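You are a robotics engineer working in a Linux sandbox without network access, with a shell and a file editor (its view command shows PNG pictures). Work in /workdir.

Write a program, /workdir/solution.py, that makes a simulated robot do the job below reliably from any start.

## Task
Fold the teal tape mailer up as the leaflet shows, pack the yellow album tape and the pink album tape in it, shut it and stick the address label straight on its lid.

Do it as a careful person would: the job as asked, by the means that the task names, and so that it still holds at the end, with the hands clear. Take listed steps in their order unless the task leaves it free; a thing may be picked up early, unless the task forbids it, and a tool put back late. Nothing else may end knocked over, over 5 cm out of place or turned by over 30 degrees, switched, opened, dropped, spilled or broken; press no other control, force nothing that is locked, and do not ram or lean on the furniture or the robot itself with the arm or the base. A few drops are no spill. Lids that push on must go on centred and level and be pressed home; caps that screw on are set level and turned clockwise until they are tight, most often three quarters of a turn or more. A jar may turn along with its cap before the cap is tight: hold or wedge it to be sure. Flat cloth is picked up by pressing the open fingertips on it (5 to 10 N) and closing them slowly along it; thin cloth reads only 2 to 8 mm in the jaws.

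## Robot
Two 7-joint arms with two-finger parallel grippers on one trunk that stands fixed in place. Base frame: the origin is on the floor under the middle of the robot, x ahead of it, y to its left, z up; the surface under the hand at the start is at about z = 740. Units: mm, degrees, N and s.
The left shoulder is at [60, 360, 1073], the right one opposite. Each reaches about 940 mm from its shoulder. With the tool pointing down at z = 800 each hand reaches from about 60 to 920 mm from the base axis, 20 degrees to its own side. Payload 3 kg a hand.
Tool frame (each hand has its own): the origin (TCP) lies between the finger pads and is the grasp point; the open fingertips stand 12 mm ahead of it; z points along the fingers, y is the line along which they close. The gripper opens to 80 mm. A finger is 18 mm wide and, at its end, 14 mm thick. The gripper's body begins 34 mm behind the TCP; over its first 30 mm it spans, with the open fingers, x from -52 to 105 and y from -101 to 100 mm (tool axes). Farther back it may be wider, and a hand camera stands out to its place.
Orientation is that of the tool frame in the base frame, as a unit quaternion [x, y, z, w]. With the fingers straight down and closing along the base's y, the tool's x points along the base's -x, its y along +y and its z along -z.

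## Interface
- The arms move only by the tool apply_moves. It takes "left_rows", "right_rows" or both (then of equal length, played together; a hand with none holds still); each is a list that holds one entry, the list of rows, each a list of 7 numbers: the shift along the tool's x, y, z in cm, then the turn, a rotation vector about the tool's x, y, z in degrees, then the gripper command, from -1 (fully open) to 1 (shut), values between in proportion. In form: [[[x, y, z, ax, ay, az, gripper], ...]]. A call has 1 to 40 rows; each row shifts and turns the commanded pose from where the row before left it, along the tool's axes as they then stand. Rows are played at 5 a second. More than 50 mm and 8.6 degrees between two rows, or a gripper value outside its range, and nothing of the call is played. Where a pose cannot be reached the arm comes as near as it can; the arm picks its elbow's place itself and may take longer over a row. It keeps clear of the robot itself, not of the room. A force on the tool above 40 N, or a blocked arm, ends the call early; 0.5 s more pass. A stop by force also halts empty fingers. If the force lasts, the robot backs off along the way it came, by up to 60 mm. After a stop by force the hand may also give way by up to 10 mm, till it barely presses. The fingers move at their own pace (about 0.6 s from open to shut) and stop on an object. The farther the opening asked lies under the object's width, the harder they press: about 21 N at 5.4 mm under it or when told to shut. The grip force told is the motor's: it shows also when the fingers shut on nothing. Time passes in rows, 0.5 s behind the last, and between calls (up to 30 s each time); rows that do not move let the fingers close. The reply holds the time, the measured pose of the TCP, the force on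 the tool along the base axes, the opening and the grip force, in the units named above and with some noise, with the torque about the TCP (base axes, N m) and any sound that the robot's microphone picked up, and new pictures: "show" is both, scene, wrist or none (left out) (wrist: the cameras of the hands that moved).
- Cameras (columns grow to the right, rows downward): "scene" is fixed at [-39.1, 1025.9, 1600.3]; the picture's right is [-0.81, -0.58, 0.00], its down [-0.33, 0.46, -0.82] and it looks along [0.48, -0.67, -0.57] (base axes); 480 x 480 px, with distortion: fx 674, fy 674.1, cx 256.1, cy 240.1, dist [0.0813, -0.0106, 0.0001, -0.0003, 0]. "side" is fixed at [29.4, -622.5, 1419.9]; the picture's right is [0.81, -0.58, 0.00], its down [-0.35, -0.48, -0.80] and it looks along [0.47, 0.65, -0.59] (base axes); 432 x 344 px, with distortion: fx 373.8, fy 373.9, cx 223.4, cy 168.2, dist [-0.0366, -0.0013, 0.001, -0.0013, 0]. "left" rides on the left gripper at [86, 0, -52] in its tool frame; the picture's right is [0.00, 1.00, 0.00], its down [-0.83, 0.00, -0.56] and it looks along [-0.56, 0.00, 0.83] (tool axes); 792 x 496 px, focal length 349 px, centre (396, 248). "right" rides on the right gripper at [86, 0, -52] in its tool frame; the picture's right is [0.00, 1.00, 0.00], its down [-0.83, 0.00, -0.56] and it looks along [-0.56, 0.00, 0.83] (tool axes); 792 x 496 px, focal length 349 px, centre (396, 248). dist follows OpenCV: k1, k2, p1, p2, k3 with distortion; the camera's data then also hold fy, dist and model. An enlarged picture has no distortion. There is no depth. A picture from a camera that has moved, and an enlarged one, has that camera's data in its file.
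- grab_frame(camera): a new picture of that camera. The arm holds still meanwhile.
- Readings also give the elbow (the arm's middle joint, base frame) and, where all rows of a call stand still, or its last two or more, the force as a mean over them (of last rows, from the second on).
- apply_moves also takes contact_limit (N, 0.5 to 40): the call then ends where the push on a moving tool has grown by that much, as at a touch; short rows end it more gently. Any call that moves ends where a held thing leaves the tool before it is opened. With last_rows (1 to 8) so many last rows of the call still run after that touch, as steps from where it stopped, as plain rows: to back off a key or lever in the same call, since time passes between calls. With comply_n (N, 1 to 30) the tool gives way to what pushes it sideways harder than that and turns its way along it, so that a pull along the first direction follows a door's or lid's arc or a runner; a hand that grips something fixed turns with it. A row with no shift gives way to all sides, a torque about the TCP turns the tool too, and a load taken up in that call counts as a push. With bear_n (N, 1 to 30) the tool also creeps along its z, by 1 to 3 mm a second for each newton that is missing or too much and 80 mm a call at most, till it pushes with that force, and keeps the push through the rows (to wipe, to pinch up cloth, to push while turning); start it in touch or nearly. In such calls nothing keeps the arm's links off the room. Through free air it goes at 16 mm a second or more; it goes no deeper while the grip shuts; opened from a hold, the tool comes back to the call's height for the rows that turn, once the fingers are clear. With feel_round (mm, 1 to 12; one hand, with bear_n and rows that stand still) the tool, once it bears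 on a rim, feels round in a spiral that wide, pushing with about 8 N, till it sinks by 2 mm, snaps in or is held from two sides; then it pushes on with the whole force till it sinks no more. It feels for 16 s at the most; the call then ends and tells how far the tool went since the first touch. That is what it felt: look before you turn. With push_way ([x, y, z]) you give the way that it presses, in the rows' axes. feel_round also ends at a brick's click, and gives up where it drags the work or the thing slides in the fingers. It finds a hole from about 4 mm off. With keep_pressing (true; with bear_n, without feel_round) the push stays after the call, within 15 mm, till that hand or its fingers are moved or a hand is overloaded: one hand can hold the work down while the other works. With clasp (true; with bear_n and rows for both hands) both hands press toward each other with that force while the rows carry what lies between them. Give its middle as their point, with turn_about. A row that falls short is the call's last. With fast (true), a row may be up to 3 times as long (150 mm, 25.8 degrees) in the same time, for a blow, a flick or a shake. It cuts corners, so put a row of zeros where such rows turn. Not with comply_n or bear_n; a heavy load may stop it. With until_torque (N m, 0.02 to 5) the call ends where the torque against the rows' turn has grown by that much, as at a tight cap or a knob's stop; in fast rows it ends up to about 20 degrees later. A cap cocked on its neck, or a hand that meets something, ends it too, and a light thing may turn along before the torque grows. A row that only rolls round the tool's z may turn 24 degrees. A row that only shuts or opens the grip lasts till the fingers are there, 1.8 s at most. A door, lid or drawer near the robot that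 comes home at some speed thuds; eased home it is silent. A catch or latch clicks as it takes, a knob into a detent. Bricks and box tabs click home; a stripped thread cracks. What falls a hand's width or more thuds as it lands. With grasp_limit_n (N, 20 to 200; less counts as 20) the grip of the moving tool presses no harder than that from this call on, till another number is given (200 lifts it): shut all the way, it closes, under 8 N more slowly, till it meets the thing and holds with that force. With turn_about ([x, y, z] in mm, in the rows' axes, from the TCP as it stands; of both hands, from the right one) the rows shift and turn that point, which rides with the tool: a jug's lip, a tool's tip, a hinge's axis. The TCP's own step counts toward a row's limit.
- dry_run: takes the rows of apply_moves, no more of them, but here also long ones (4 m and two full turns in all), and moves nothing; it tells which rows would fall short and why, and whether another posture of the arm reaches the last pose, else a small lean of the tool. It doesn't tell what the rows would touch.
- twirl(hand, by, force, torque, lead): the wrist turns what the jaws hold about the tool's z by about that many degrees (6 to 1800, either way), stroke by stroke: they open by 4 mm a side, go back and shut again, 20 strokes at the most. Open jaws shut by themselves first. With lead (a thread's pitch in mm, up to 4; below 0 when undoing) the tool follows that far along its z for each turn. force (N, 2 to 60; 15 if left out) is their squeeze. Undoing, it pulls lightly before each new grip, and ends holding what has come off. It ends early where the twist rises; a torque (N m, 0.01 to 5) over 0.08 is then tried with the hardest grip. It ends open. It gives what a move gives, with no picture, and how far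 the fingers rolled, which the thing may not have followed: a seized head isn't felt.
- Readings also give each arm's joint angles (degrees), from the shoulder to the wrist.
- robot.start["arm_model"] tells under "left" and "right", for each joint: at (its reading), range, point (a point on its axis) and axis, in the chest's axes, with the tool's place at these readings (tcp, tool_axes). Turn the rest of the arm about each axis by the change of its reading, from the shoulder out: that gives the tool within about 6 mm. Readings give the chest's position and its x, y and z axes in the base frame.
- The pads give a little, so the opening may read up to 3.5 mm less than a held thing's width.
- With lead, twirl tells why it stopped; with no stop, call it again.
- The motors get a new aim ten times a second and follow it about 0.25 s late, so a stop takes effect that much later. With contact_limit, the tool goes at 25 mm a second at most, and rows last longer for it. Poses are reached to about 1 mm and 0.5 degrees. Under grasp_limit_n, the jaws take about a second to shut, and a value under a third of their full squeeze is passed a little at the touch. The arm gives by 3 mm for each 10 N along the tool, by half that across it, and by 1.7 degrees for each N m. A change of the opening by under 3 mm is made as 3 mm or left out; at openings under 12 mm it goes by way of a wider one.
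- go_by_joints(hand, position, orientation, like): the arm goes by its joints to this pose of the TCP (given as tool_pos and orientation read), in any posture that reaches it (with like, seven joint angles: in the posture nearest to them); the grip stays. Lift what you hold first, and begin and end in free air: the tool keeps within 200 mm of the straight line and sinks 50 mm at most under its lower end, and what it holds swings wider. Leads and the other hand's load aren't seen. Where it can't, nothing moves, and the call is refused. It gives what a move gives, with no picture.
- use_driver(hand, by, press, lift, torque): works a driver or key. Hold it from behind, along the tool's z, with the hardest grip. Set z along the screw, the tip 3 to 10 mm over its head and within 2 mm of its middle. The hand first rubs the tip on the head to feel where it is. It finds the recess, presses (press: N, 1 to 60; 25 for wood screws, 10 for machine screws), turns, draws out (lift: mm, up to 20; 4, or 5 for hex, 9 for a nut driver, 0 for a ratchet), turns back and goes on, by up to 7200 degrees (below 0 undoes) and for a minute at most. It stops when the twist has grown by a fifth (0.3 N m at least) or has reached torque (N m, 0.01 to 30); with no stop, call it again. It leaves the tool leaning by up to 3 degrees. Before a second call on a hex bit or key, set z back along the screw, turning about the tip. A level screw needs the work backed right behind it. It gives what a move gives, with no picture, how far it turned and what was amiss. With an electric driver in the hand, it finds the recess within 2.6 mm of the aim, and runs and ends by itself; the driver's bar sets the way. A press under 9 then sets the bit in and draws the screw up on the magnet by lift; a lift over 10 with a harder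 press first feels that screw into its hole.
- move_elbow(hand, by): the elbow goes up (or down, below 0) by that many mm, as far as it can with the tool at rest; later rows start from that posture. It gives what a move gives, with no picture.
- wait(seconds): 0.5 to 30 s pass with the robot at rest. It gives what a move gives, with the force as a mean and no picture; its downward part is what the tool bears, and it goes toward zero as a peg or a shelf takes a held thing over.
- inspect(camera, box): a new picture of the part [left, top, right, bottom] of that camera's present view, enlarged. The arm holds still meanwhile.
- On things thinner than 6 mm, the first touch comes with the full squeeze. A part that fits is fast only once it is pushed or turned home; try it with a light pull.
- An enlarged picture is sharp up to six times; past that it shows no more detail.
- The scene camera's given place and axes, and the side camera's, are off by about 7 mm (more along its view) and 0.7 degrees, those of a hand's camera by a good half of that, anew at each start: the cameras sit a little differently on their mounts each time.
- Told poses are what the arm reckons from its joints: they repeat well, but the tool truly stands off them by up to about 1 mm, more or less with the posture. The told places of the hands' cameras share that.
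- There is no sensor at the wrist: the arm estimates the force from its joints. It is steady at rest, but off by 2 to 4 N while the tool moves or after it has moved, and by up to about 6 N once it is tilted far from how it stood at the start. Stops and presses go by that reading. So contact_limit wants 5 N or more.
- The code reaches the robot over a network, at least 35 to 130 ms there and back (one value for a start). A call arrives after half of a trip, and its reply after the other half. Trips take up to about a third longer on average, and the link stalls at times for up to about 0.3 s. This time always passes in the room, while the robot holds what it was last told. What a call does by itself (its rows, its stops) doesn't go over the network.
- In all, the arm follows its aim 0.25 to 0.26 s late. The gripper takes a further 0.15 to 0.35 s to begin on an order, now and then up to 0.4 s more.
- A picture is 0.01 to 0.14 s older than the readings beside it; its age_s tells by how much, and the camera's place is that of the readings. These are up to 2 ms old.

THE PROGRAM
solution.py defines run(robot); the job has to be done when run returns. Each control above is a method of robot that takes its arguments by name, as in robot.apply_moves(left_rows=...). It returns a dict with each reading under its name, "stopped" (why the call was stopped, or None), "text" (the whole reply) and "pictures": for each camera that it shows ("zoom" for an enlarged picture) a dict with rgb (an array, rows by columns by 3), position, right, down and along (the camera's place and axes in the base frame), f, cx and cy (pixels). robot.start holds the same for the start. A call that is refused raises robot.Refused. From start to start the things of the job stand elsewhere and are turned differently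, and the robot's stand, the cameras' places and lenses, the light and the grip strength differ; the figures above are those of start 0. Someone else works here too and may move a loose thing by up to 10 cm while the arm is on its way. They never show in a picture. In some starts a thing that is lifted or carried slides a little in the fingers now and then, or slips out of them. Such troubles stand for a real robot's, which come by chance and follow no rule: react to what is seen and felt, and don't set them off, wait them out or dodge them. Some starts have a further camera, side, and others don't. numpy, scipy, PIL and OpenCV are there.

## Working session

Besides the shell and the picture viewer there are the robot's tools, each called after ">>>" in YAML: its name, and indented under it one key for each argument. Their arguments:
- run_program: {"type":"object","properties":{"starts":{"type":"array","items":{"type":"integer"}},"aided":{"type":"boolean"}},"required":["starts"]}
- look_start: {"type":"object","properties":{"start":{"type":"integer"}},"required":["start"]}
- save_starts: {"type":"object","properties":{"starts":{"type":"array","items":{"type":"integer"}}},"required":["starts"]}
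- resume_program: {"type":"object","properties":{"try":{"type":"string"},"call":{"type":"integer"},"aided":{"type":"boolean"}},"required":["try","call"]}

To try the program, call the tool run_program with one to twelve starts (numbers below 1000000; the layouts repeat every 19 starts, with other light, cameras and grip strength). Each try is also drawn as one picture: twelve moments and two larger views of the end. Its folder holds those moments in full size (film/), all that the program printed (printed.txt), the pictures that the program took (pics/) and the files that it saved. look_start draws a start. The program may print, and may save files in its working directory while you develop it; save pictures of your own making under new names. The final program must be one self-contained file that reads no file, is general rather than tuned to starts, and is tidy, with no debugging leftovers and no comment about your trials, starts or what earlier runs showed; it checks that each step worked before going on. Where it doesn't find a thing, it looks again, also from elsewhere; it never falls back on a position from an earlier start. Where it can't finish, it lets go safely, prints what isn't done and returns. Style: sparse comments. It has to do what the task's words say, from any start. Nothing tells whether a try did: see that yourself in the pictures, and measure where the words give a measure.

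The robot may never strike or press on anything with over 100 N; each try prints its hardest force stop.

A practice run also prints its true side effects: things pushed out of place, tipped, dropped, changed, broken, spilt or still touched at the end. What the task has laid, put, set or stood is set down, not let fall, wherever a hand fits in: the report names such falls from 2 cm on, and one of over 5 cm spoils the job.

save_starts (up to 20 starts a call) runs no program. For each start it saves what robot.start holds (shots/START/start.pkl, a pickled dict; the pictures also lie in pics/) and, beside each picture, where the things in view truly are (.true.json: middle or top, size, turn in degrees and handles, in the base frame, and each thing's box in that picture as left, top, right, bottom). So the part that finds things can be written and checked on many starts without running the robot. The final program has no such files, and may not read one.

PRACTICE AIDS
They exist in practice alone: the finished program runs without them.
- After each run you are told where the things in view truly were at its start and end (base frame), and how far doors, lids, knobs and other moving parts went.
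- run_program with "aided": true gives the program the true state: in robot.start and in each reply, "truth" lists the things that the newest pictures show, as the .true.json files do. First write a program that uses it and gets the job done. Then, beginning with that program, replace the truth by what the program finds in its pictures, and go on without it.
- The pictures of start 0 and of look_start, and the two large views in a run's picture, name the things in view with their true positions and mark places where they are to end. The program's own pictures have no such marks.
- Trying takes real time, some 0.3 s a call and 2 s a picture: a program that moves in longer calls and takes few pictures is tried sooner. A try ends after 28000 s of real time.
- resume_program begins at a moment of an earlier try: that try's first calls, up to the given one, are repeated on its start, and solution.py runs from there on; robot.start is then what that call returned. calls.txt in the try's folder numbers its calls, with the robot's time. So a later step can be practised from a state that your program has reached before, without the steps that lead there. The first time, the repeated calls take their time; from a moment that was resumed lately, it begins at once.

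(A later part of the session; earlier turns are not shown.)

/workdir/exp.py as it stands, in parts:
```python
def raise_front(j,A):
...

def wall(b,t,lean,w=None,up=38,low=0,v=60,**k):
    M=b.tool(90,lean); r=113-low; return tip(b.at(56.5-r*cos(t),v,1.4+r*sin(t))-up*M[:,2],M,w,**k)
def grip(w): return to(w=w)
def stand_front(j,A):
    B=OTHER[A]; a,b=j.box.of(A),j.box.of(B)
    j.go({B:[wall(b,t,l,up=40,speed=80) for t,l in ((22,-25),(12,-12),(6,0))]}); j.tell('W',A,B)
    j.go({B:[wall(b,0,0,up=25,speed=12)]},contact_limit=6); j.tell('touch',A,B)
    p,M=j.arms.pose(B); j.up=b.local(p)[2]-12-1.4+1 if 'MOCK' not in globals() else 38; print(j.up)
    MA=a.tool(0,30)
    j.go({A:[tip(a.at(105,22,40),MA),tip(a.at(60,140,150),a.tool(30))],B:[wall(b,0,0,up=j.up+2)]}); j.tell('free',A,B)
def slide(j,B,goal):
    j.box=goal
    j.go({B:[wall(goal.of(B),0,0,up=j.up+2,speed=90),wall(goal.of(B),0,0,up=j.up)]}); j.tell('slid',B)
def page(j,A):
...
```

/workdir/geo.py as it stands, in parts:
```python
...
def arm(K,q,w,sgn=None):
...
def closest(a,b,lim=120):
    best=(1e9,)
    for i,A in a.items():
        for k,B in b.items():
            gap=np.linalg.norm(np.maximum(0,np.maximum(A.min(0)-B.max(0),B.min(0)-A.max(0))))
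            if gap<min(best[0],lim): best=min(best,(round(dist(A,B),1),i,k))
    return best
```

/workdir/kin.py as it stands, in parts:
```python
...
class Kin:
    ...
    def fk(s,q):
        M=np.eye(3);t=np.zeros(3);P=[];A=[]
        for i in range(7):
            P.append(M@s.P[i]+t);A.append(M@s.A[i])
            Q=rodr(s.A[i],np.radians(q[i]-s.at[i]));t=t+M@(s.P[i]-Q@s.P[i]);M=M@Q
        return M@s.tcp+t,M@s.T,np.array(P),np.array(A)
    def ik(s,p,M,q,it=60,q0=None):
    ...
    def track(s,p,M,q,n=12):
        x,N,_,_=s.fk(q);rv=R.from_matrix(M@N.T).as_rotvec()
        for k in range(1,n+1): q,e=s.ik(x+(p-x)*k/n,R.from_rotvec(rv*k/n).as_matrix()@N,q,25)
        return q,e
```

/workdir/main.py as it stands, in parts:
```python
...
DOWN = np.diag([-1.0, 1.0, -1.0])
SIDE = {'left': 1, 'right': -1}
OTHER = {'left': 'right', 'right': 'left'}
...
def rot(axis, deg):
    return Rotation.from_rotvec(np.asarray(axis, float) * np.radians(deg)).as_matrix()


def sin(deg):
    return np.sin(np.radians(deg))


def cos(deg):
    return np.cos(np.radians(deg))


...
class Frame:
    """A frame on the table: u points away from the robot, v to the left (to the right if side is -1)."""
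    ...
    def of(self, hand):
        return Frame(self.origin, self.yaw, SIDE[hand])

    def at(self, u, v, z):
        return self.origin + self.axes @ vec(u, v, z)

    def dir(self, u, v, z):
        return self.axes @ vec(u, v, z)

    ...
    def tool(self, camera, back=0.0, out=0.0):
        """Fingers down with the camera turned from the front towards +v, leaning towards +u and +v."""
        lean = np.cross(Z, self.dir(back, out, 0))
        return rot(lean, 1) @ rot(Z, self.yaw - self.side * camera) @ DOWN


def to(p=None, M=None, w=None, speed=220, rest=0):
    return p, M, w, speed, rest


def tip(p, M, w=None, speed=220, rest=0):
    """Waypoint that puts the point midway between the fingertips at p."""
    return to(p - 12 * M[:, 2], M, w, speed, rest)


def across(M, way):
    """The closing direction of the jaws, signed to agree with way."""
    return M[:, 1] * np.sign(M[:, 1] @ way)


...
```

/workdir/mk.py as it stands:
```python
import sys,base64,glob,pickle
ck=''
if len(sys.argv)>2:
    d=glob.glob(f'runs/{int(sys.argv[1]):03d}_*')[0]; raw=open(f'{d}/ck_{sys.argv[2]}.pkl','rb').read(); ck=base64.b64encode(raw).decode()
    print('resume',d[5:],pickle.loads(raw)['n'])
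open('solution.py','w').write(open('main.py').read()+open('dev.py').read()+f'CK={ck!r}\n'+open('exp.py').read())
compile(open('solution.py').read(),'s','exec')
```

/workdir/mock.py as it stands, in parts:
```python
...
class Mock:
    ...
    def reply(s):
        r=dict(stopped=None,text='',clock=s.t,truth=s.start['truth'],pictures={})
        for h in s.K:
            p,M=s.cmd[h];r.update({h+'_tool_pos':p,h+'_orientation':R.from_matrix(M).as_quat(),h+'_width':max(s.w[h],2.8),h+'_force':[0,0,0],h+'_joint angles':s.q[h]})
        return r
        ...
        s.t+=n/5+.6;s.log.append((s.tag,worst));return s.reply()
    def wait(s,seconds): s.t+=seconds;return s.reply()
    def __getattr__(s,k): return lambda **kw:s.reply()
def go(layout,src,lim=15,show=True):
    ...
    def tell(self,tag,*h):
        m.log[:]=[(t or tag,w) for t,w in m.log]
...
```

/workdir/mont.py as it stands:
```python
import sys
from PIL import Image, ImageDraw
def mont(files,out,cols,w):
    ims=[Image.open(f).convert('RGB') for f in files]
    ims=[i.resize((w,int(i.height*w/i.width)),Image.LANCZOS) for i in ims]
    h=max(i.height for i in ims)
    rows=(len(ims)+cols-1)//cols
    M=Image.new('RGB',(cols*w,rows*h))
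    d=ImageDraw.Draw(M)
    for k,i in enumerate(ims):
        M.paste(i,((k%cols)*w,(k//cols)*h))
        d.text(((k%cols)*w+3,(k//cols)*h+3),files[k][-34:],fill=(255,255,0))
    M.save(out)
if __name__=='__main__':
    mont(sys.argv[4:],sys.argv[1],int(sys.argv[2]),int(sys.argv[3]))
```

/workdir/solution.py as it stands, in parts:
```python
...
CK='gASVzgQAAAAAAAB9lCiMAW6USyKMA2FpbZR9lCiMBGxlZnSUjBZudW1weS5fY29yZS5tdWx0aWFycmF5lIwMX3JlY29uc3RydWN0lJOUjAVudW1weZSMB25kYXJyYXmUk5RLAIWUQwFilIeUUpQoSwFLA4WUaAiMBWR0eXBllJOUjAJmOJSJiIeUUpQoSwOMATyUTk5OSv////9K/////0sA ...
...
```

View /workdir/v/m.png

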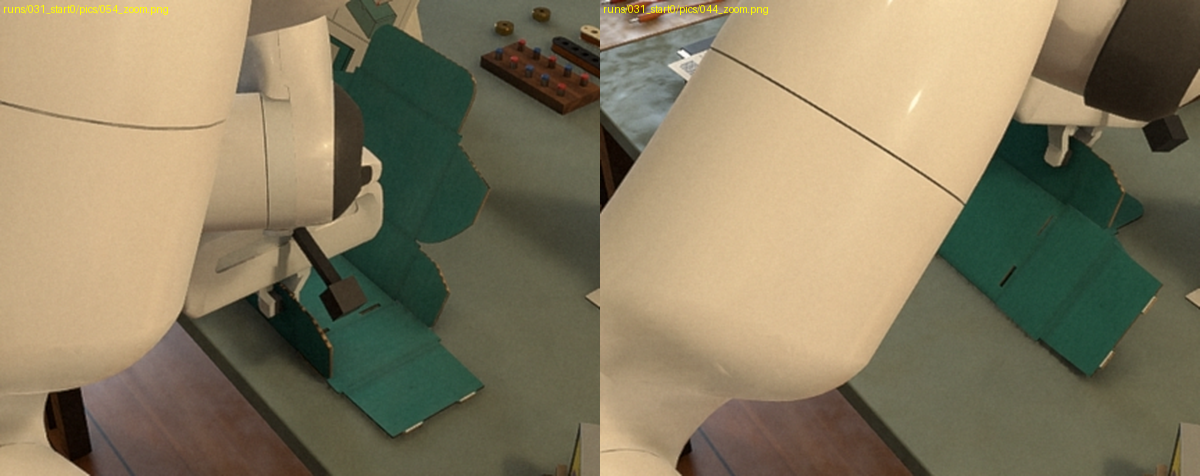

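```bash
cd /workdir && cat > s2.py <<'EOF'
def poke(p,n,M,w=0,**k):
    """fingertips of the shut hand touching the plane through p from behind, n = way of the push"""
    reach=9*abs(M[:,0]@n)+(14+w/2)*abs(M[:,1]@n)
    return tip(p-n*reach,M,w,**k)
def ear(a,s,e,M,r=30,z=38,wall=90,**k):
    up=a.dir(-s*cos(wall),0,sin(wall)); inn=a.dir(s*sin(wall),0,cos(wall)); v=a.dir(0,1,0)
    d=v*cos(e)+inn*sin(e); n=inn*cos(e)-v*sin(e)
    return poke(a.at(-s*56.5,84,1.4)+up*z+d*r-1.4*n,n,M,**k)
def ears(j,A):
    B=OTHER[A]; a,b=j.box.of(A),j.box.of(B)
    M=a.tool(0,0,20)
    j.go({A:[tip(a.at(-85,130,130),M,0),tip(a.at(-80,115,40),M)]}); j.tell('fe',A,B)
    for e in (10,45,90,135):
        j.go({A:[ear(a,1,e,M,speed=70)]}); j.tell(f'fe{e}',A,B)
    j.arms.wait(2); j.zoom('scene',size=400)
    M1=a.tool(45,-30,15)
    j.go({A:[tip(a.at(-15,85,45),M),tip(a.at(0,130,70),M),tip(a.at(50,165,50),M1),tip(a.at(100,160,36),M1),tip(a.at(96,128,36),M1,speed=100)]}); j.tell('be',A,B)
    j.zoom('scene',size=400)
    j.mark('be')
    for e,wl,M in ((5,72,a.tool(45,-22,18)),(40,80,a.tool(40,-15,20)),(90,85,a.tool(15,-12,20)),(135,80,a.tool(0,-10,20))):
        j.go({A:[ear(a,-1,e,M,wall=wl,speed=70)]}); j.tell(f'be{e}',A,B)
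    j.arms.wait(2); j.zoom('scene',size=400)
    j.go({A:[tip(a.at(10,85,45),M),tip(a.at(0,130,70),M),tip(a.at(0,175,50),a.tool(0))],B:[wall(b,0,-25,up=j.up,speed=30)]}); j.tell('ears',A,B)
    j.zoom('scene',size=400)
    j.mark('ears')
EOF
cat > e1.py <<'EOF'
def experiment(j):
    if not CK:
        j.truebox(); A='left'; raise_front(j,A); stand_front(j,A); slide(j,'right',Frame((470,27,740),0)); page(j,A)
    ears(j,'left')
EOF
cat s1.py s2.py e1.py > exp.py; python3 mock.py exp.py 0; python3 mk.py 31 turned
```

```text
0 t85: hold obst left body-mailer 13; T100 arms l5p-body 9; load arms l5p-body 8; off obst left body-mailer 0; fe135 arms l5p-l6 0; be arms l5p-l6 8; be135 arms l5p-l6 0
resume 031_start0 43
```

```bash
cd /workdir && python3 - <<'EOF'
s=open('main.py').read()
s=s.replace("""        lean = np.cross(Z, self.dir(back, out, 0))
        return rot(lean, 1) @ rot(Z, self.yaw - self.side * camera) @ DOWN""","""        lean = rot(Y, back) @ rot(X, -self.side * out)
        return rot(Z, self.yaw) @ lean @ rot(Z, -self.side * camera) @ DOWN""")
open('main.py','w').write(s)
s=open('s1.py').read()
s=s.replace("""def wall(b,t,lean,w=None,up=38,low=0,v=60,**k):
    M=b.tool(90,lean); r=113-low; return tip(b.at(56.5-r*cos(t),v,1.4+r*sin(t))-up*M[:,2],M,w,**k)""","""def wall(b,t,lean,w=None,up=38,low=0,v=60,out=0,**k):
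    M=b.tool(90,lean,out); r=113-low; return tip(b.at(56.5-r*cos(t),v,1.4+r*sin(t))+up*b.dir(sin(lean),0,cos(lean)),M,w,**k)""")
open('s1.py','w').write(s)
s=open('s2.py').read()
s=s.replace("B:[wall(b,0,-25,up=j.up,speed=30)]","B:[wall(b,0,-25,up=j.up,out=20,speed=30)]")
s=s.replace("    M=a.tool(0,0,20)\n","    M=a.tool(0,0,20)\n    j.go({B:[grip(12),wall(b,0,0,up=j.up+3,out=20),to(w=0,rest=3)]}); j.up+=3\n")
open('s2.py','w').write(s)
EOF
cat s1.py s2.py e1.py > exp.py; python3 mock.py exp.py 0; python3 mk.py 31 turned
```

```text
0 t87: hold obst left body-mailer 13; T100 arms l5p-body 9; load arms l5p-body 8; off obst left body-mailer 0; ears joint right j6 0; ears reach right  -10
resume 031_start0 43
```

```bash
cd /workdir && cat > t4.py <<'EOF'
from geo import *
from main import *
K=Kin('right');print(K.rng.tolist())
for x in (420,470,560):
  f=Frame((x,27,740),0).of('right')
  for back,out in ((0,0),(0,20),(-15,20),(-25,0),(-25,10),(-25,20),(-35,0),(0,35)):
    M=f.tool(90,back,out);q,e=K.track(f.at(-56,60,35)-12*M[:,2],M,K.at,20);print(x,back,out,np.round(q).astype(int),round(e*300,1))
EOF
python3 t4.py; grep -o '"right_joint angles[^]]*]' runs/031_start0/calls.txt | tail -2; tail -3 runs/031_start0/calls.txt
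```

```text
[[-164.0, 164.0], [-99.0, 99.0], [-164.0, 164.0], [6.0, 174.0], [-164.0, 164.0], [-33.0, 179.0], [-209.0, 119.0]]
420 0 0 [ 31  20  13 146 -17  16 -31] 0.0
420 0 20 [  36   21   16  143   83    7 -122] 0.0
420 -15 20 [ 11  31  40 155  30 -29 -81] 0.0
420 -25 0 [ 16  22  29 143 -97  27  44] 0.0
420 -25 10 [   4   25   36  143 -120   23   59] 0.0
420 -25 20 [-114  -29  164  158   -2  -33  -39] 23.0
420 -35 0 [   9   25   40  145 -109   41   55] 0.0
420 0 35 [  58   20  -13  144  111   29 -150] 0.0
470 0 0 [ 27  23  13 139 -16  19 -36] 0.0
470 0 20 [  25   24   21  140   63    7 -109] 0.0
470 -15 20 [ 15  30  29 151  17 -22 -73] 0.0
470 -25 0 [ 20  24  20 138 -95  23  38] 0.0
470 -25 10 [  13   26   23  136 -119   16   56] 0.0
470 -25 20 [  -1   30   34  135 -145   15   74] 0.0
470 -35 0 [  13   26   31  139 -109   36   52] 0.0
470 0 35 [  45   23   -4  138  102   28 -146] 0.0
560 0 0 [ 22  30  13 125 -15  26 -43] 0.0
560 0 20 [ 16  30  20 131  35  12 -91] 0.0
560 -15 20 [ 13  33  20 139   1 -12 -65] 0.0
560 -25 0 [ 24  30   9 127 -86  17  23] 0.0
560 -25 10 [  26   31    3  123 -111    4   46] 0.0
560 -25 20 [ 58  39 -30 137 -40 -31 -14] 0.0
560 -35 0 [  18   30   18  128 -108   28   44] 0.0
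560 0 35 [  26   30    8  127   82   25 -135] 0.0
41 65.3 s apply_moves
42 66.5 s apply_moves
43 66.5 s inspect
```

```bash
cd /workdir && cat >> kin.py <<'EOF'
def lower(K,q,by):
    p,M,P,A=K.fk(q);z0=P[3][2];q=np.array(q,float)
    for _ in range(400):
        x,N,P,A=K.fk(q)
        if (P[3][2]-z0)*np.sign(by)>=abs(by): break
        J=np.r_[np.cross(A,x-P).T/300,A.T];n=np.linalg.svd(J)[2][-1]
        g=np.cross(A[:3],P[3]-P[:3])@n[:3] if False else sum(n[i]*np.cross(A[i],P[3]-P[i]) for i in range(3))
        s=np.sign(g[2]*by) if abs(g[2])>40 or by>0 else np.sign(g[1]*K.P[0,1])
        r,e=K.ik(p,M,q+s*n*1.5,20)
        if e>1e-3: break
        q=r
    return q
EOF
python3 - <<'EOF'
s=open('/workdir/mock.py').read()
s=s.replace("    def wait(s,seconds)","    def move_elbow(s,hand,by): s.q[hand]=lower(s.K[hand],s.q[hand],by);s.t+=2;return s.reply()\n    def wait(s,seconds)")
open('/workdir/mock.py','w').write(s)
EOF
cat > t4.py <<'EOF'
from geo import *
from main import *
K=Kin('right');KL=Kin('left')
for by in (0,-60,-130,-200):
 q0=lower(K,K.at,by) if by else K.at;qL=lower(KL,KL.at,by) if by else KL.at;print('by',by,np.round(q0),K.fk(q0)[2][3].round())
 for x in (470,):
  f=Frame((x,27,740),0).of('right');g=f.of('left')
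  for back,out in ((0,0),(0,20),(-25,0),(-25,20),(-35,0),(30,0)):
    M=f.tool(90,back,out);q,e=K.track(f.at(-56,60,35)-12*M[:,2],M,q0,20);r=[]
    for u,v,o in ((-25,50,20),(0,85,0),(0,60,0)):
      N=g.tool(0,0,o);p,e2=KL.track(g.at(u,v,38)-12*N[:,2],N,qL,20);r.append(closest(arm(KL,p,0),arm(K,q,3)))
    print('  ',x,back,out,np.round(q).astype(int),round(e*300,1),K.fk(q)[2][3].round(),*[f'{a[0]:.0f}{a[1:]}' for a in r])
EOF
python3 t4.py
```

```text
by 0 [  7. -26.   6. 148.   3.  58.  11.] [  -8. -360. 1392.]
   470 0 0 [ 27  23  13 139 -16  19 -36] 0.0 [ 228. -253. 1332.] 0('body', 'l7') 11('body', 'body') 0('body', 'body')
   470 0 20 [  25   24   21  140   63    7 -109] 0.0 [ 228. -250. 1330.] 0('l5p', 'l5p') 0('l5p', 'l5p') 0('l5p', 'l5p')
   470 -25 0 [ 20  24  20 138 -95  23  38] 0.0 [ 240. -266. 1329.] 2('body', 'body') 16('body', 'body') 0('body', 'body')
   470 -25 20 [  -1   30   34  135 -145   15   74] 0.0 [ 279. -315. 1311.] 27('body', 'body') 39('body', 'body') 14('body', 'body')
   470 -35 0 [  13   26   31  139 -109   36   52] 0.0 [ 248. -274. 1326.] 5('body', 'body') 18('body', 'body') 0('body', 'body')
   470 30 0 [ 24  32  13 121  13  54 -64] 0.0 [ 266. -247. 1300.] 0('body', 'l7') 0('body', 'l7') 0('body', 'body')
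by -60 [ 73. -45. -53. 146. -37.  70.  44.] [  68. -558. 1332.]
   470 0 0 [ 156  -48 -120  133  -70   43   -1] 0.0 [ 328. -402. 1255.] 0('body', 'l7') 11('body', 'body') 0('body', 'body')
   470 0 20 [ 149  -50 -125  138  -80   19   -1] 0.0 [ 328. -443. 1240.] 27('body', 'body') 38('body', 'body') 13('body', 'body')
   470 -25 0 [ 93  33 -46 148 -22  -8 -12] 0.0 [ 107. -135. 1305.] 2('body', 'body') 16('body', 'body') 0('body', 'body')
   470 -25 20 [ 153  -46 -124  140 -134   29   47] 0.0 [ 320. -417. 1262.] 27('body', 'body') 39('body', 'body') 14('body', 'body')
   470 -35 0 [112  55 -67 143 -60 -20  38] 0.0 [  25.  -75. 1228.] 5('body', 'body') 18('body', 'body') 0('body', 'body')
   470 30 0 [ 153  -65 -115  118  -45   66  -24] 0.0 [ 363. -432. 1173.] 0('body', 'l7') 0('body', 'l7') 0('body', 'body')
by -130 [ 87. -61. -61. 144. -50.  82.  55.] [ 117. -621. 1261.]
   470 0 0 [ 146  -67 -109  132  -84   62    3] 0.0 [ 353. -466. 1170.] 0('body', 'l7') 11('body', 'body') 0('body', 'body')
   470 0 20 [ 134  -76 -112  138  -96   45    0] 0.0 [ 332. -534. 1122.] 27('body', 'body') 38('body', 'body') 13('body', 'body')
   470 -25 0 [ 152  -55 -113  140 -110   59   29] 0.0 [ 341. -424. 1227.] 2('body', 'body') 16('body', 'body') 0('body', 'body')
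   470 -25 20 [ 139  -63 -115  143 -132   43   30] 0.0 [ 335. -497. 1184.] 27('body', 'body') 39('body', 'body') 14('body', 'body')
   470 -35 0 [ 156  -53 -114  143 -119   64   39] 0.0 [ 339. -404. 1236.] 5('body', 'body') 18('body', 'body') 0('body', 'body')
   470 30 0 [ 147  -81 -106  116  -59   78  -16] 0.0 [ 368. -467. 1097.] 0('body', 'l7') 0('body', 'l7') 0('body', 'body')
by -200 [ 95. -75. -62. 142. -59.  94.  62.] [ 161. -648. 1189.]
   470 0 0 [ 141  -82 -103  132  -93   75    3] 0.0 [ 357. -494. 1100.] 0('body', 'l7') 11('body', 'body') 0('body', 'body')
   470 0 20 [ 129  -87 -109  138 -101   55   -2] 0.0 [ 322. -555. 1065.] 27('body', 'body') 38('body', 'body') 13('body', 'body')
   470 -25 0 [ 145  -70 -107  141 -116   72   24] 0.0 [ 357. -469. 1156.] 2('body', 'body') 16('body', 'body') 0('body', 'body')
   470 -25 20 [ 132  -79 -112  145 -134   54   19] 0.0 [ 328. -545. 1104.] 27('body', 'body') 39('body', 'body') 14('body', 'body')
   470 -35 0 [ 149  -65 -109  144 -124   75   33] 0.0 [ 357. -445. 1179.] 5('body', 'body') 18('body', 'body') 0('body', 'body')
   470 30 0 [ 145  -88 -103  116  -64   84  -14] 0.0 [ 366. -475. 1063.] 0('body', 'l7') 0('body', 'l7') 0('body', 'body')
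```

```bash
cd /workdir && python3 - <<'EOF'
s=open('s2.py').read()
s=s.replace("    M=a.tool(0,0,20)\n    j.go({B:[grip","    M=a.tool(0,0,20)\n    for h in SIDE:\n        j.arms.last=j.robot.move_elbow(hand=h,by=-170); print(h,j.arms.last[h+'_joint angles'],j.arms.last.get(h+'_elbow'))\n    j.go({B:[grip")
s=s.replace("    j.mark('ears')","    print([(j.arms.last[h+'_joint angles'],j.arms.last.get(h+'_elbow')) for h in SIDE])\n    j.mark('ears')")
open('s2.py','w').write(s)
EOF
cat s1.py s2.py e1.py > exp.py; python3 mock.py exp.py 0; python3 mk.py 31 turned
```

```text
0 t91: hold obst left body-mailer 13; T100 arms l5p-body 9; load arms l5p-body 8; off obst left body-mailer 0
resume 031_start0 43
```

>>> resume_program:
  try: "031_start0"
  call: 43
  aided: true

```text
start 0: the program ran to its end; ended at 103 s after 20 calls; force stops 0; side effects: tape mailer front is still touched; picture: runs/033_start0/film.png
truly, at the start (base frame, mm): teal tape mailer middle [568.0, 45.0, 741.0], turned -91.0 degrees; yellow album tape middle [468.0, -349.0, 783.0], turned -136.0 degrees; teal tape mailer inside top [572.0, 45.0, 743.0], turned -91.0 degrees; pink album tape middle [516.0, -400.0, 783.0], turned -136.0 degrees; address label middle [470.0, 382.0, 815.0], turned -85.0 degrees; teal tape mailer left wall top middle [572.0, 198.0, 741.0], turned to 0.0 degrees (shut 90.0, open 0.0); teal tape mailer left outer wall middle [571.0, 164.0, 741.0], turned to -0.0 degrees (shut 90.0, open 0.0); teal tape mailer left inner wall middle [573.0, 231.0, 741.0], turned to 0.0 degrees (shut 90.0, open 0.0); teal tape mailer left back ear middle [657.0, 153.0, 741.0], turned to 0.0 degrees (shut 90.0, open 0.0); teal tape mailer left front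 ear middle [485.0, 156.0, 741.0], turned to -0.0 degrees (shut 90.0, open 0.0); tape holder middle [492.0, -375.0, 751.0], turned -136.0 degrees; teal tape mailer left lid wing middle [744.0, 140.0, 741.0], turned to 0.0 degrees (shut 90.0, open 0.0); mailer leaflet middle [766.0, 390.0, 873.0], turned -88.0 degrees; teal tape mailer back wall middle [656.0, 43.0, 741.0], turned to -0.0 degrees (shut 90.0, open 0.0); label feeder middle [508.0, 385.0, 777.0], turned -85.0 degrees; teal tape mailer front wall middle [482.0, 47.0, 741.0], turned to 0.0 degrees (shut 90.0, open 0.0)
truly, at the end (base frame, mm): teal tape mailer middle [470.0, 24.0, 744.0], turned -91.0 degrees; yellow album tape middle [468.0, -349.0, 783.0], turned -136.0 degrees; teal tape mailer inside top [474.0, 24.0, 745.0], turned -91.0 degrees; pink album tape middle [516.0, -400.0, 783.0], turned -136.0 degrees; address label middle [470.0, 382.0, 815.0], turned -85.0 degrees; teal tape mailer right front ear middle [400.0, -84.0, 772.0], turned to 0.0 degrees (shut 90.0, open 0.0); teal tape mailer left inner wall middle [472.0, 211.0, 743.0], turned to -0.0 degrees (shut 90.0, open 0.0); teal tape mailer left wall top middle [472.0, 177.0, 743.0], turned to -0.0 degrees (shut 90.0, open 0.0); teal tape mailer front wall middle [401.0, 26.0, 772.0], turned to 64.2 degrees (shut 90.0, open 0.0); teal tape mailer left outer wall middle [471.0, 143.0, 743.0], turned to 0.8 degrees (shut 90.0, open 0.0); teal tape mailer left back ear middle [512.0, 117.0, 776.0], turned to 72.2 degrees (shut 90.0, open 0.0); teal tape mailer left front ear middle [424.0, 117.0, 780.0], turned to 75.6 degrees (shut 90.0, open 0.0); teal tape mailer right outer wall middle [468.0, -95.0, 745.0], turned to 0.2 degrees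 (shut 90.0, open 0.0); teal tape mailer right wall top middle [468.0, -128.0, 746.0], turned to -0.0 degrees (shut 90.0, open 0.0); teal tape mailer left lid wing middle [561.0, 124.0, 853.0], turned to -1.5 degrees (shut 90.0, open 0.0); teal tape mailer right back ear middle [533.0, -86.0, 772.0], turned to 0.1 degrees (shut 90.0, open 0.0)
truly, parts that move: teal tape mailer left wall top turns from 90 (shut) to 0 (open) degrees: 0 at the start, 0 to 0 on the way, -0 at the end; teal tape mailer left outer wall turns from 90 (shut) to 0 (open) degrees: -0 at the start, -0.9 to 1.5 on the way, 0.8 at the end; teal tape mailer left inner wall turns from 90 (shut) to 0 (open) degrees: 0 at the start, 0 to 0 on the way, -0 at the end; teal tape mailer left back ear turns from 90 (shut) to 0 (open) degrees: 0 at the start, 0 to 132 on the way, 72.2 at the end; teal tape mailer left front ear turns from 90 (shut) to 0 (open) degrees: -0 at the start, -0 to 137.1 on the way, 75.6 at the end; teal tape mailer left lid wing turns from 90 (shut) to 0 (open) degrees: 0 at the start, -6.1 to 0.2 on the way, -1.5 at the end; teal tape mailer back wall turns from 90 (shut) to 0 (open) degrees: -0 at the start, -0 to 136.5 on the way, 78.7 at the end; teal tape mailer front wall turns from 90 (shut) to 0 (open) degrees: 0 at the start, -28.5 to 90.3 on the way, 64.2 at the end
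left [-82.6, -65.7, 72.5, 132.2, 60.5, 85.9, -82.3] [101.7, 74.0, 1226.0]
right [-34.8, 68.7, 72.0, 132.2, -84.9, 62.8, 2.6] [354.0, -469.1, 1164.0]
fe #47 t84 L(-78.9,113.5,39.7) F(0,1,2) w0.0 R(-56.3,-60.5,37.7) F(1,-0,-0) w2.9 box(1,-1,4) y0 t2 bw=66 fw=88
fe10 #48 t85 L(-63.2,114.3,39.4) F(-2,0,3) w0.0 R(-56.1,-60.5,37.6) F(1,-1,-0) w2.9 box(2,-1,4) y0 t2 bw=66 fw=88 lfe=4
fe45 #49 t86 L(-46.9,115.9,39.1) F(-4,-2,2) w0.0 R(-55.2,-59.9,37.7) F(4,1,-0) w3.6 box(7,-5,4) y-4 t2 bw=66 fw=87 lfe=14
fe90 #50 t87 L(-25.3,97.8,39.1) F(-2,1,2) w0.0 R(-55.9,-61.2,37.9) F(2,-2,0) w3.2 box(5,-4,4) y-3 t2 bw=66 fw=87 lfe=86
fe135 #51 t88 L(-22.5,73.5,39.2) F(0,2,1) w0.0 R(-56.7,-60.9,37.9) F(0,-2,1) w2.9 box(2,-2,4) y-1 t2 bw=66 fw=87 lfe=137
be #54 t94 L(97.6,130.2,37.0) F(1,6,5) w0.0 R(-56.6,-62.2,37.4) F(-2,-4,1) w2.9 box(2,-4,4) y-2 t2 fw=88 lbe=4 lfe=76
[ck be #55]
be5 #56 t95 L(81.4,120.4,37.8) F(1,11,14) w0.0 R(-57.5,-62.9,37.3) F(-3,-8,1) w3.1 box(2,-7,4) y-2 t2 fw=90 lbe=23 lfe=76 llw=-6 low=2
be40 #57 t96 L(57.3,115.9,39.5) F(2,1,0) w0.0 R(-56.6,-60.6,37.9) F(0,-1,0) w2.9 box(2,-3,4) y-1 t1 bw=77 fw=89 lbe=46 lfe=76 llw=-3
be90 #58 t97 L(30.6,100.1,40.8) F(2,1,2) w0.0 R(-56.9,-60.6,37.8) F(-1,-1,1) w2.9 box(0,-2,4) y0 t1 bw=83 fw=89 lbe=88 lfe=76 llw=-2
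be135 #59 t98 L(32.1,72.8,44.0) F(1,1,1) w0.0 R(-56.5,-60.7,37.9) F(0,-1,0) w2.9 box(1,-3,4) y0 t1 bw=79 fw=89 lbe=132 lfe=76 lid=-2 llw=-2
ears #62 t103 L(0.4,174.4,49.7) F(-0,-1,1) w0.0 R(-71.6,-60.5,34.2) F(0,1,-0) w2.9 box(0,-3,4) y-1 t1 fw=64 lbe=72 lfe=76 llw=-2
[([-74.6, -66.0, 105.2, 140.5, 85.1, 62.2, -30.7], [58.0, 51.9, 1182.1]), ([-45.2, 71.9, 67.2, 146.3, -133.8, 50.4, 25.2], [332.0, -527.0, 1141.1])]
[ck ears #63]
```

```bash
cd /workdir && python3 mont.py v/m.png 2 500 runs/033_start0/pics/*zoom.png
```

```text
(no output)
```

View /workdir/v/m.png

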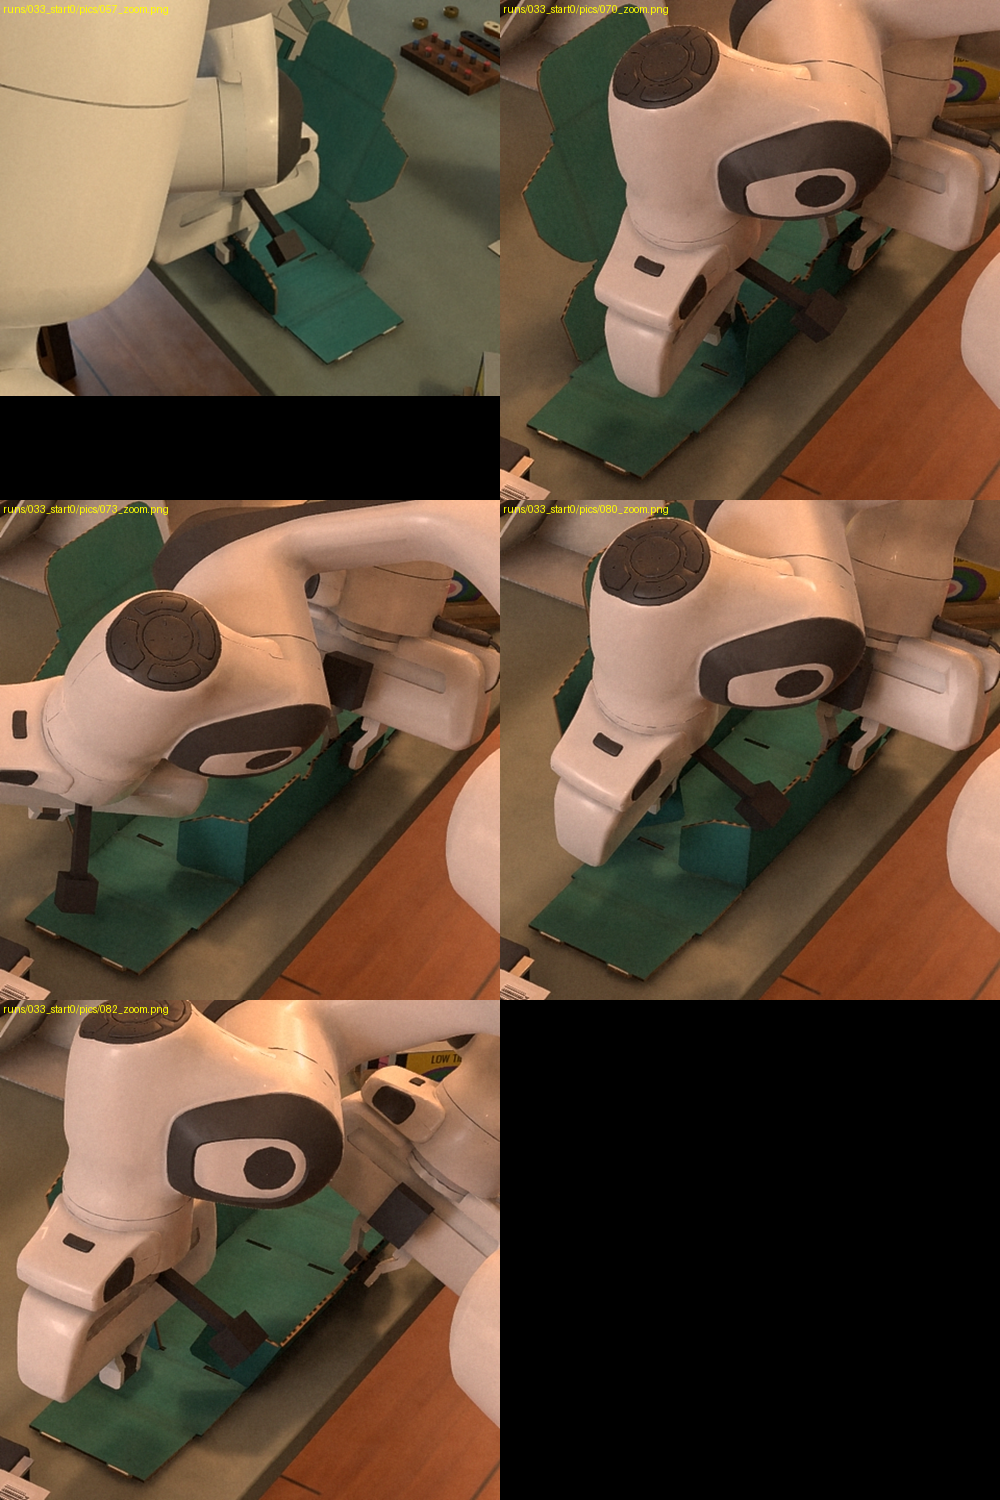

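```bash
cd /workdir && cat >> s2.py <<'EOF'
LIKE=[-35,69,72,132,-85,63,40]
def joints(j,h,p,M):
    a=j.arms; a.last=j.robot.go_by_joints(hand=h,position=[float(x) for x in p],orientation=[float(x) for x in Rotation.from_matrix(M).as_quat()],like=LIKE)
    a.aim[h]=(p,M); print(h,a.last[h+'_joint angles'])
def finger(a,p,M,w,which,**k):
    """which=+1: pad of the outer finger at p; -1: pad of the inner finger at p"""
    return tip(p-which*w/2*across(M,a.dir(0,1,0)),M,w,**k)
def lift(j,A,dv=0):
    B=OTHER[A]; a,b=j.box.of(A),j.box.of(B); M=a.tool(0,0,4); w=70
    def edge(t,r): return a.at(0,88+dv+r*cos(t),r*sin(t))
    j.go({A:[finger(a,a.at(0,223,30),M,w,1),finger(a,a.at(0,223,9),M,w,1,rest=1),finger(a,a.at(0,223,-0.5),M,w,1,speed=14),finger(a,edge(0,125)-.5*Z,M,w,1,speed=14)],
          B:[wall(b,0,-25,up=j.up-3,out=20,speed=30)]}); j.tell('push',A,B)
    for t,s,r in ((4,12,124.5),(12,30,124),(25,60,123),(40,60,122),(55,60,120)):
        j.go({A:[finger(a,edge(t,r),M,w,1,speed=s)]}); j.tell(f'l{t}',A,B)
    j.zoom('scene',size=400)
    j.mark('lifted')
EOF
cat > e1.py <<'EOF'
def experiment(j):
    a=j.box.of('left'); M=a.tool(0)
    j.go({'left':[tip(a.at(0,200,200),M)]})
    joints(j,'left',a.at(0,200,212),M)
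    j.mark('elbow')
    lift(j,'left',-3)
EOF
cat s1.py s2.py e1.py > exp.py; python3 mk.py 33 ears
```

```text
resume 033_start0 63
```

>>> resume_program:
  try: "033_start0"
  call: 63
  aided: true

```text
start 0: the program ran to its end; ended at 118 s after 9 calls; force stops 0; side effects: tape mailer front is still touched; picture: runs/034_start0/film.png
truly, at the start (base frame, mm): teal tape mailer middle [568.0, 45.0, 741.0], turned -91.0 degrees; yellow album tape middle [468.0, -349.0, 783.0], turned -136.0 degrees; teal tape mailer inside top [572.0, 45.0, 743.0], turned -91.0 degrees; pink album tape middle [516.0, -400.0, 783.0], turned -136.0 degrees; address label middle [470.0, 382.0, 815.0], turned -85.0 degrees; teal tape mailer left wall top middle [572.0, 198.0, 741.0], turned to 0.0 degrees (shut 90.0, open 0.0); teal tape mailer left outer wall middle [571.0, 164.0, 741.0], turned to -0.0 degrees (shut 90.0, open 0.0); teal tape mailer left inner wall middle [573.0, 231.0, 741.0], turned to 0.0 degrees (shut 90.0, open 0.0); teal tape mailer left back ear middle [657.0, 153.0, 741.0], turned to 0.0 degrees (shut 90.0, open 0.0); teal tape mailer left front ear middle [485.0, 156.0, 741.0], turned to -0.0 degrees (shut 90.0, open 0.0); tape holder middle [492.0, -375.0, 751.0], turned -136.0 degrees; teal tape mailer left lid wing middle [744.0, 140.0, 741.0], turned to 0.0 degrees (shut 90.0, open 0.0); mailer leaflet middle [766.0, 390.0, 873.0], turned -88.0 degrees; teal tape mailer back wall middle [656.0, 43.0, 741.0], turned to -0.0 degrees (shut 90.0, open 0.0); label feeder middle [508.0, 385.0, 777.0], turned -85.0 degrees; teal tape mailer front wall middle [482.0, 47.0, 741.0], turned to 0.0 degrees (shut 90.0, open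 0.0)
truly, at the end (base frame, mm): teal tape mailer middle [471.0, 25.0, 742.0], turned -91.0 degrees; yellow album tape middle [468.0, -349.0, 783.0], turned -136.0 degrees; teal tape mailer inside top [475.0, 25.0, 744.0], turned -91.0 degrees; pink album tape middle [516.0, -400.0, 783.0], turned -136.0 degrees; address label middle [470.0, 382.0, 815.0], turned -85.0 degrees; teal tape mailer right front ear middle [401.0, -84.0, 769.0], turned to 0.0 degrees (shut 90.0, open 0.0); teal tape mailer front wall middle [401.0, 26.0, 770.0], turned to 65.0 degrees (shut 90.0, open 0.0); teal tape mailer left front ear middle [425.0, 117.0, 778.0], turned to 75.6 degrees (shut 90.0, open 0.0); teal tape mailer left back ear middle [514.0, 117.0, 776.0], turned to 72.2 degrees (shut 90.0, open 0.0); teal tape mailer left lid wing middle [563.0, 124.0, 853.0], turned to -1.5 degrees (shut 90.0, open 0.0); teal tape mailer right outer wall middle [469.0, -94.0, 743.0], turned to 0.2 degrees (shut 90.0, open 0.0); teal tape mailer left outer wall middle [472.0, 144.0, 742.0], turned to 0.8 degrees (shut 90.0, open 0.0); teal tape mailer left wall top middle [472.0, 178.0, 742.0], turned to 0.0 degrees (shut 90.0, open 0.0); teal tape mailer right wall top middle [469.0, -128.0, 743.0], turned to -0.0 degrees (shut 90.0, open 0.0); teal tape mailer left inner wall middle [473.0, 211.0, 742.0], turned to 0.2 degrees (shut 90.0, open 0.0); teal tape mailer right back ear middle [534.0, -86.0, 771.0], turned to 0.1 degrees (shut 90.0, open 0.0)
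truly, parts that move: teal tape mailer left wall top turns from 90 (shut) to 0 (open) degrees: 0 at the start, 0 to 13.9 on the way, 0 at the end; teal tape mailer left outer wall turns from 90 (shut) to 0 (open) degrees: -0 at the start, -0 to 11.6 on the way, 0.8 at the end; teal tape mailer left inner wall turns from 90 (shut) to 0 (open) degrees: 0 at the start, 0 to 13.1 on the way, 0.2 at the end; teal tape mailer left back ear turns from 90 (shut) to 0 (open) degrees: 0 at the start, 0 to 132 on the way, 72.2 at the end; teal tape mailer left front ear turns from 90 (shut) to 0 (open) degrees: -0 at the start, -0 to 137.1 on the way, 75.6 at the end; teal tape mailer left lid wing turns from 90 (shut) to 0 (open) degrees: 0 at the start, -6.1 to 0.2 on the way, -1.5 at the end; teal tape mailer back wall turns from 90 (shut) to 0 (open) degrees: -0 at the start, -0 to 82.6 on the way, 75 at the end; teal tape mailer front wall turns from 90 (shut) to 0 (open) degrees: 0 at the start, 0 to 90.3 on the way, 65 at the end
left [-78.4, 62.1, 100.0, 142.9, -64.9, 73.7, 63.3]
[ck elbow #65]
push #66 t112 L(0.8,176.7,3.6) F(-1,5,6) w70.8 R(-70.8,-61.0,32.0) F(-1,-1,1) w2.9 box(1,-3,2) y-1 t0 fw=65 lbe=72 lfe=76
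l4 #67 t113 L(0.8,175.7,11.0) F(1,4,0) w70.8 R(-71.0,-61.5,32.0) F(-1,-4,1) w2.9 box(1,-4,2) y-1 t1 fw=65 lbe=72 lfe=76 low=3 lwt=2
l12 #68 t114 L(0.8,172.3,27.8) F(0,4,1) w71.0 R(-70.9,-61.8,31.9) F(-1,-5,1) w2.9 box(1,-4,2) y-1 t1 fw=65 lbe=72 lfe=76 liw=7 llw=-2 low=4 lwt=8
l25 #69 t116 L(0.8,162.1,54.3) F(-0,4,1) w70.7 R(-70.8,-61.5,31.9) F(-1,-3,1) w2.9 box(1,-4,2) y-1 t0 fw=65 lbe=72 lfe=76 liw=13 llw=-2 low=12 lwt=14
l40 #70 t117 L(0.0,143.2,80.8) F(0,0,-0) w69.9 R(-70.7,-60.4,31.6) F(0,0,-0) w2.9 box(1,-2,2) y-1 t0 fw=65 lbe=72 lfe=76 llw=-2
l55 #71 t118 L(-0.2,118.9,100.6) F(-0,2,-0) w69.9 R(-70.7,-60.5,31.6) F(-0,-0,-0) w2.9 box(1,-2,2) y-1 t0 fw=65 lbe=72 lfe=76 llw=-2
[ck lifted #72]
```

View /workdir/v/lay.png

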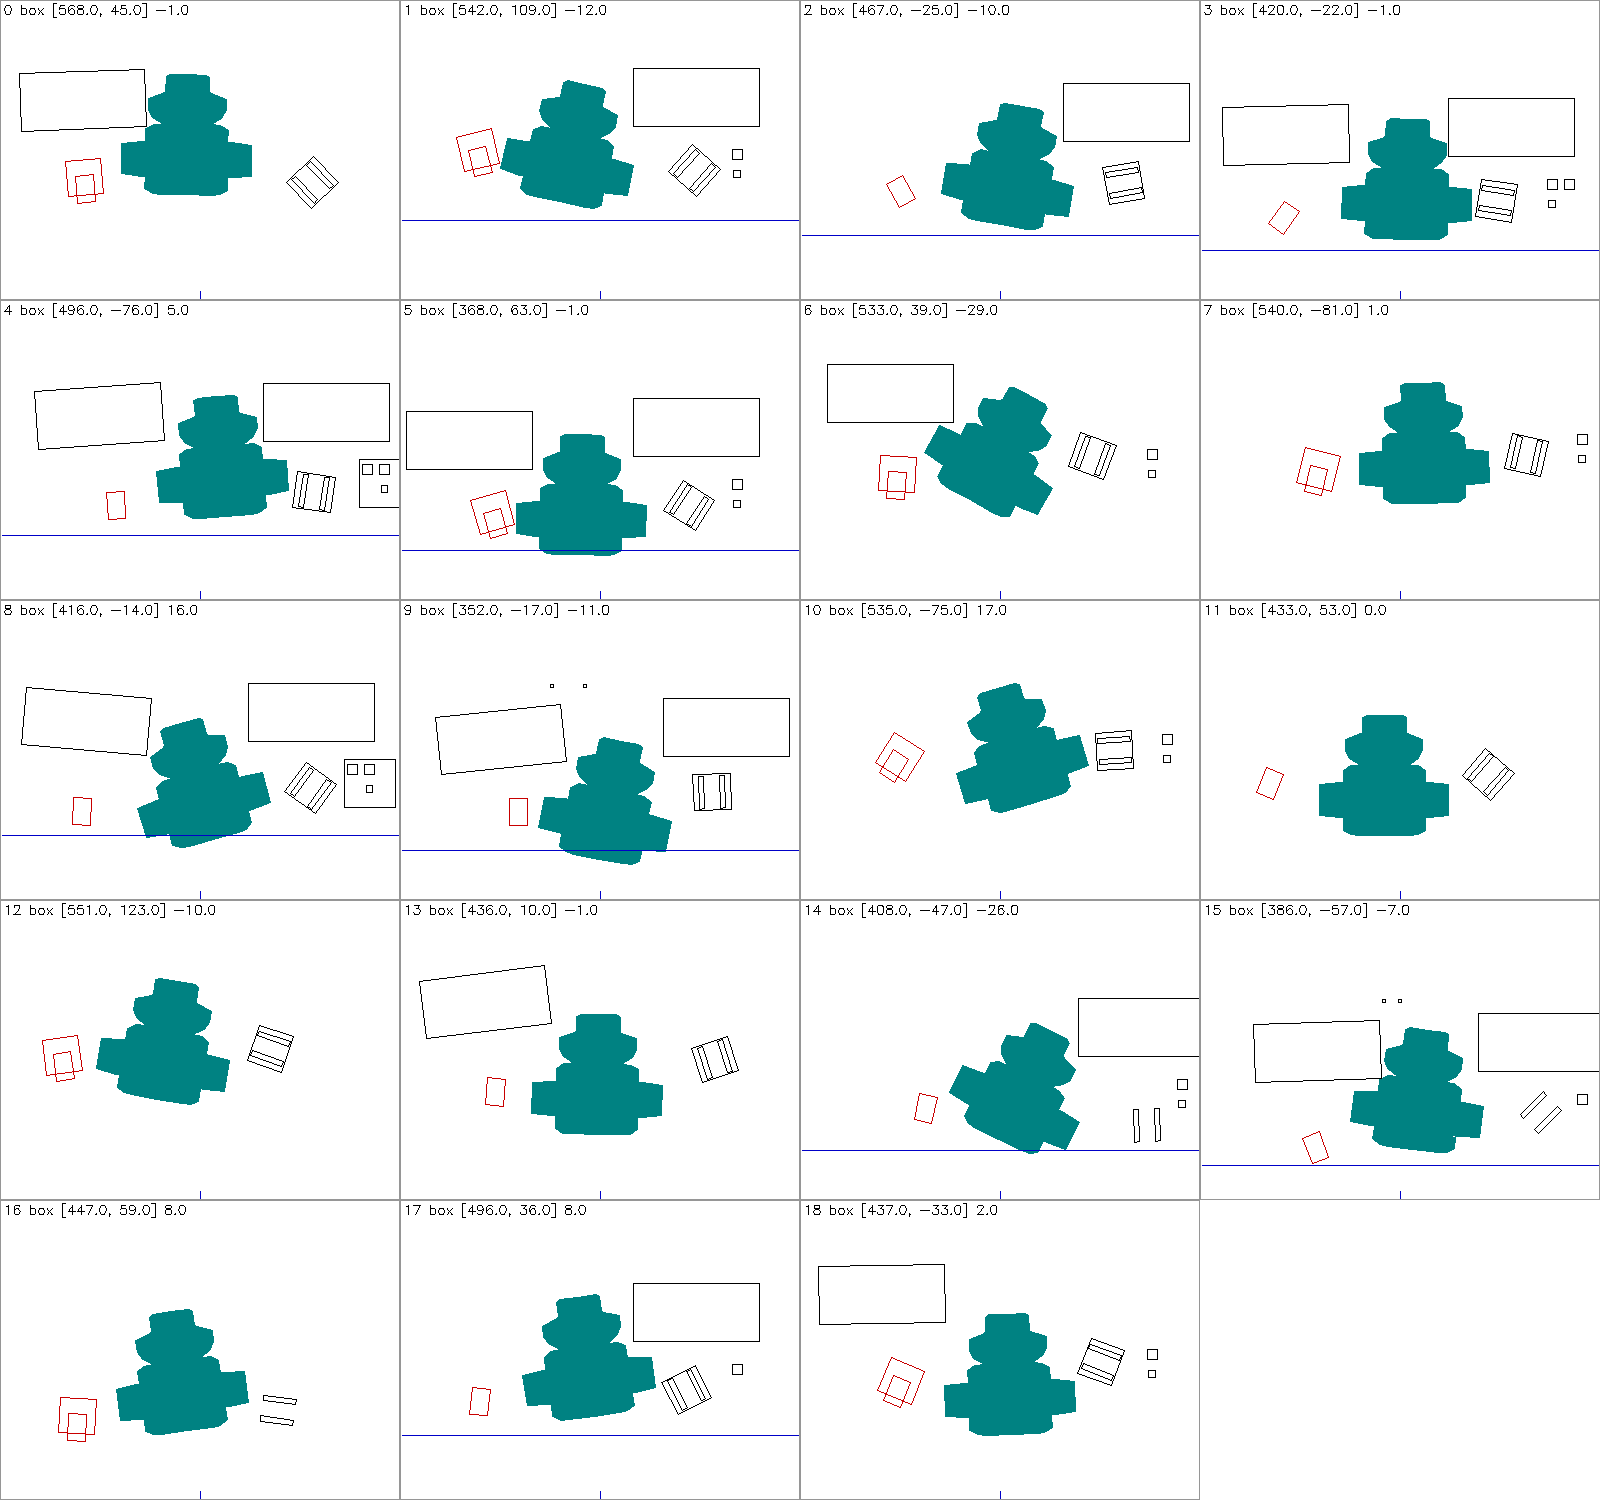

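```bash
cd /workdir && cat >> s2.py <<'EOF'
def tilted(a,t,u,v,n): return a.at(56.5+(u-56.5)*cos(t)+n*sin(t),v,1.4+(56.5-u)*sin(t)+n*cos(t))
def lift(j,A,t=35):
    B=OTHER[A]; a,b=j.box.of(A),j.box.of(B)
    def peg(th,out,d=18,r=112,**k):
        M=a.tool(10,-25,out); P=tilted(a,t,-52,88+r*cos(th),r*sin(th)); n=tilted(a,t,0,-sin(th),cos(th))-tilted(a,t,0,0,0)
        n-=M[:,2]*(n@M[:,2]); n/=np.linalg.norm(n)
        return poke(P+d*M[:,2]-2*n,n,M,**k)
    M=a.tool(10,-25,0)
    j.go({A:[tip(a.at(-90,200,90),M,0)],B:[wall(b,tt,tt-25,up=j.up,out=20,speed=70) for tt in (t/2,t)]}); j.tell('tilt',A,B)
    j.go({A:[peg(-5,0,-15),peg(-4,0,speed=80)]}); j.tell('under',A,B)
    j.zoom('scene',size=450)
    for th,o in ((10,0),(25,5),(45,15),(65,20)):
        j.go({A:[peg(th,o,speed=70)]}); j.tell(f'l{th}',A,B)
    j.zoom('scene',size=450)
    j.go({A:[peg(45,15),peg(25,10),peg(20,10,-20)]}); j.tell('rel',A,B)
    j.go({A:[tip(a.at(-70,225,90),a.tool(0,0,10))],B:[wall(b,tt,tt-25,up=j.up-3*(tt==0),out=20,speed=70) for tt in (t/2,3,0)]}); j.tell('flat',A,B)
    j.mark('lifted')
EOF
cat > e1.py <<'EOF'
def experiment(j):
    lift(j,'left')
EOF
cat s1.py s2.py e1.py > exp.py; python3 mk.py 34 elbow
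```

```text
resume 034_start0 65
```

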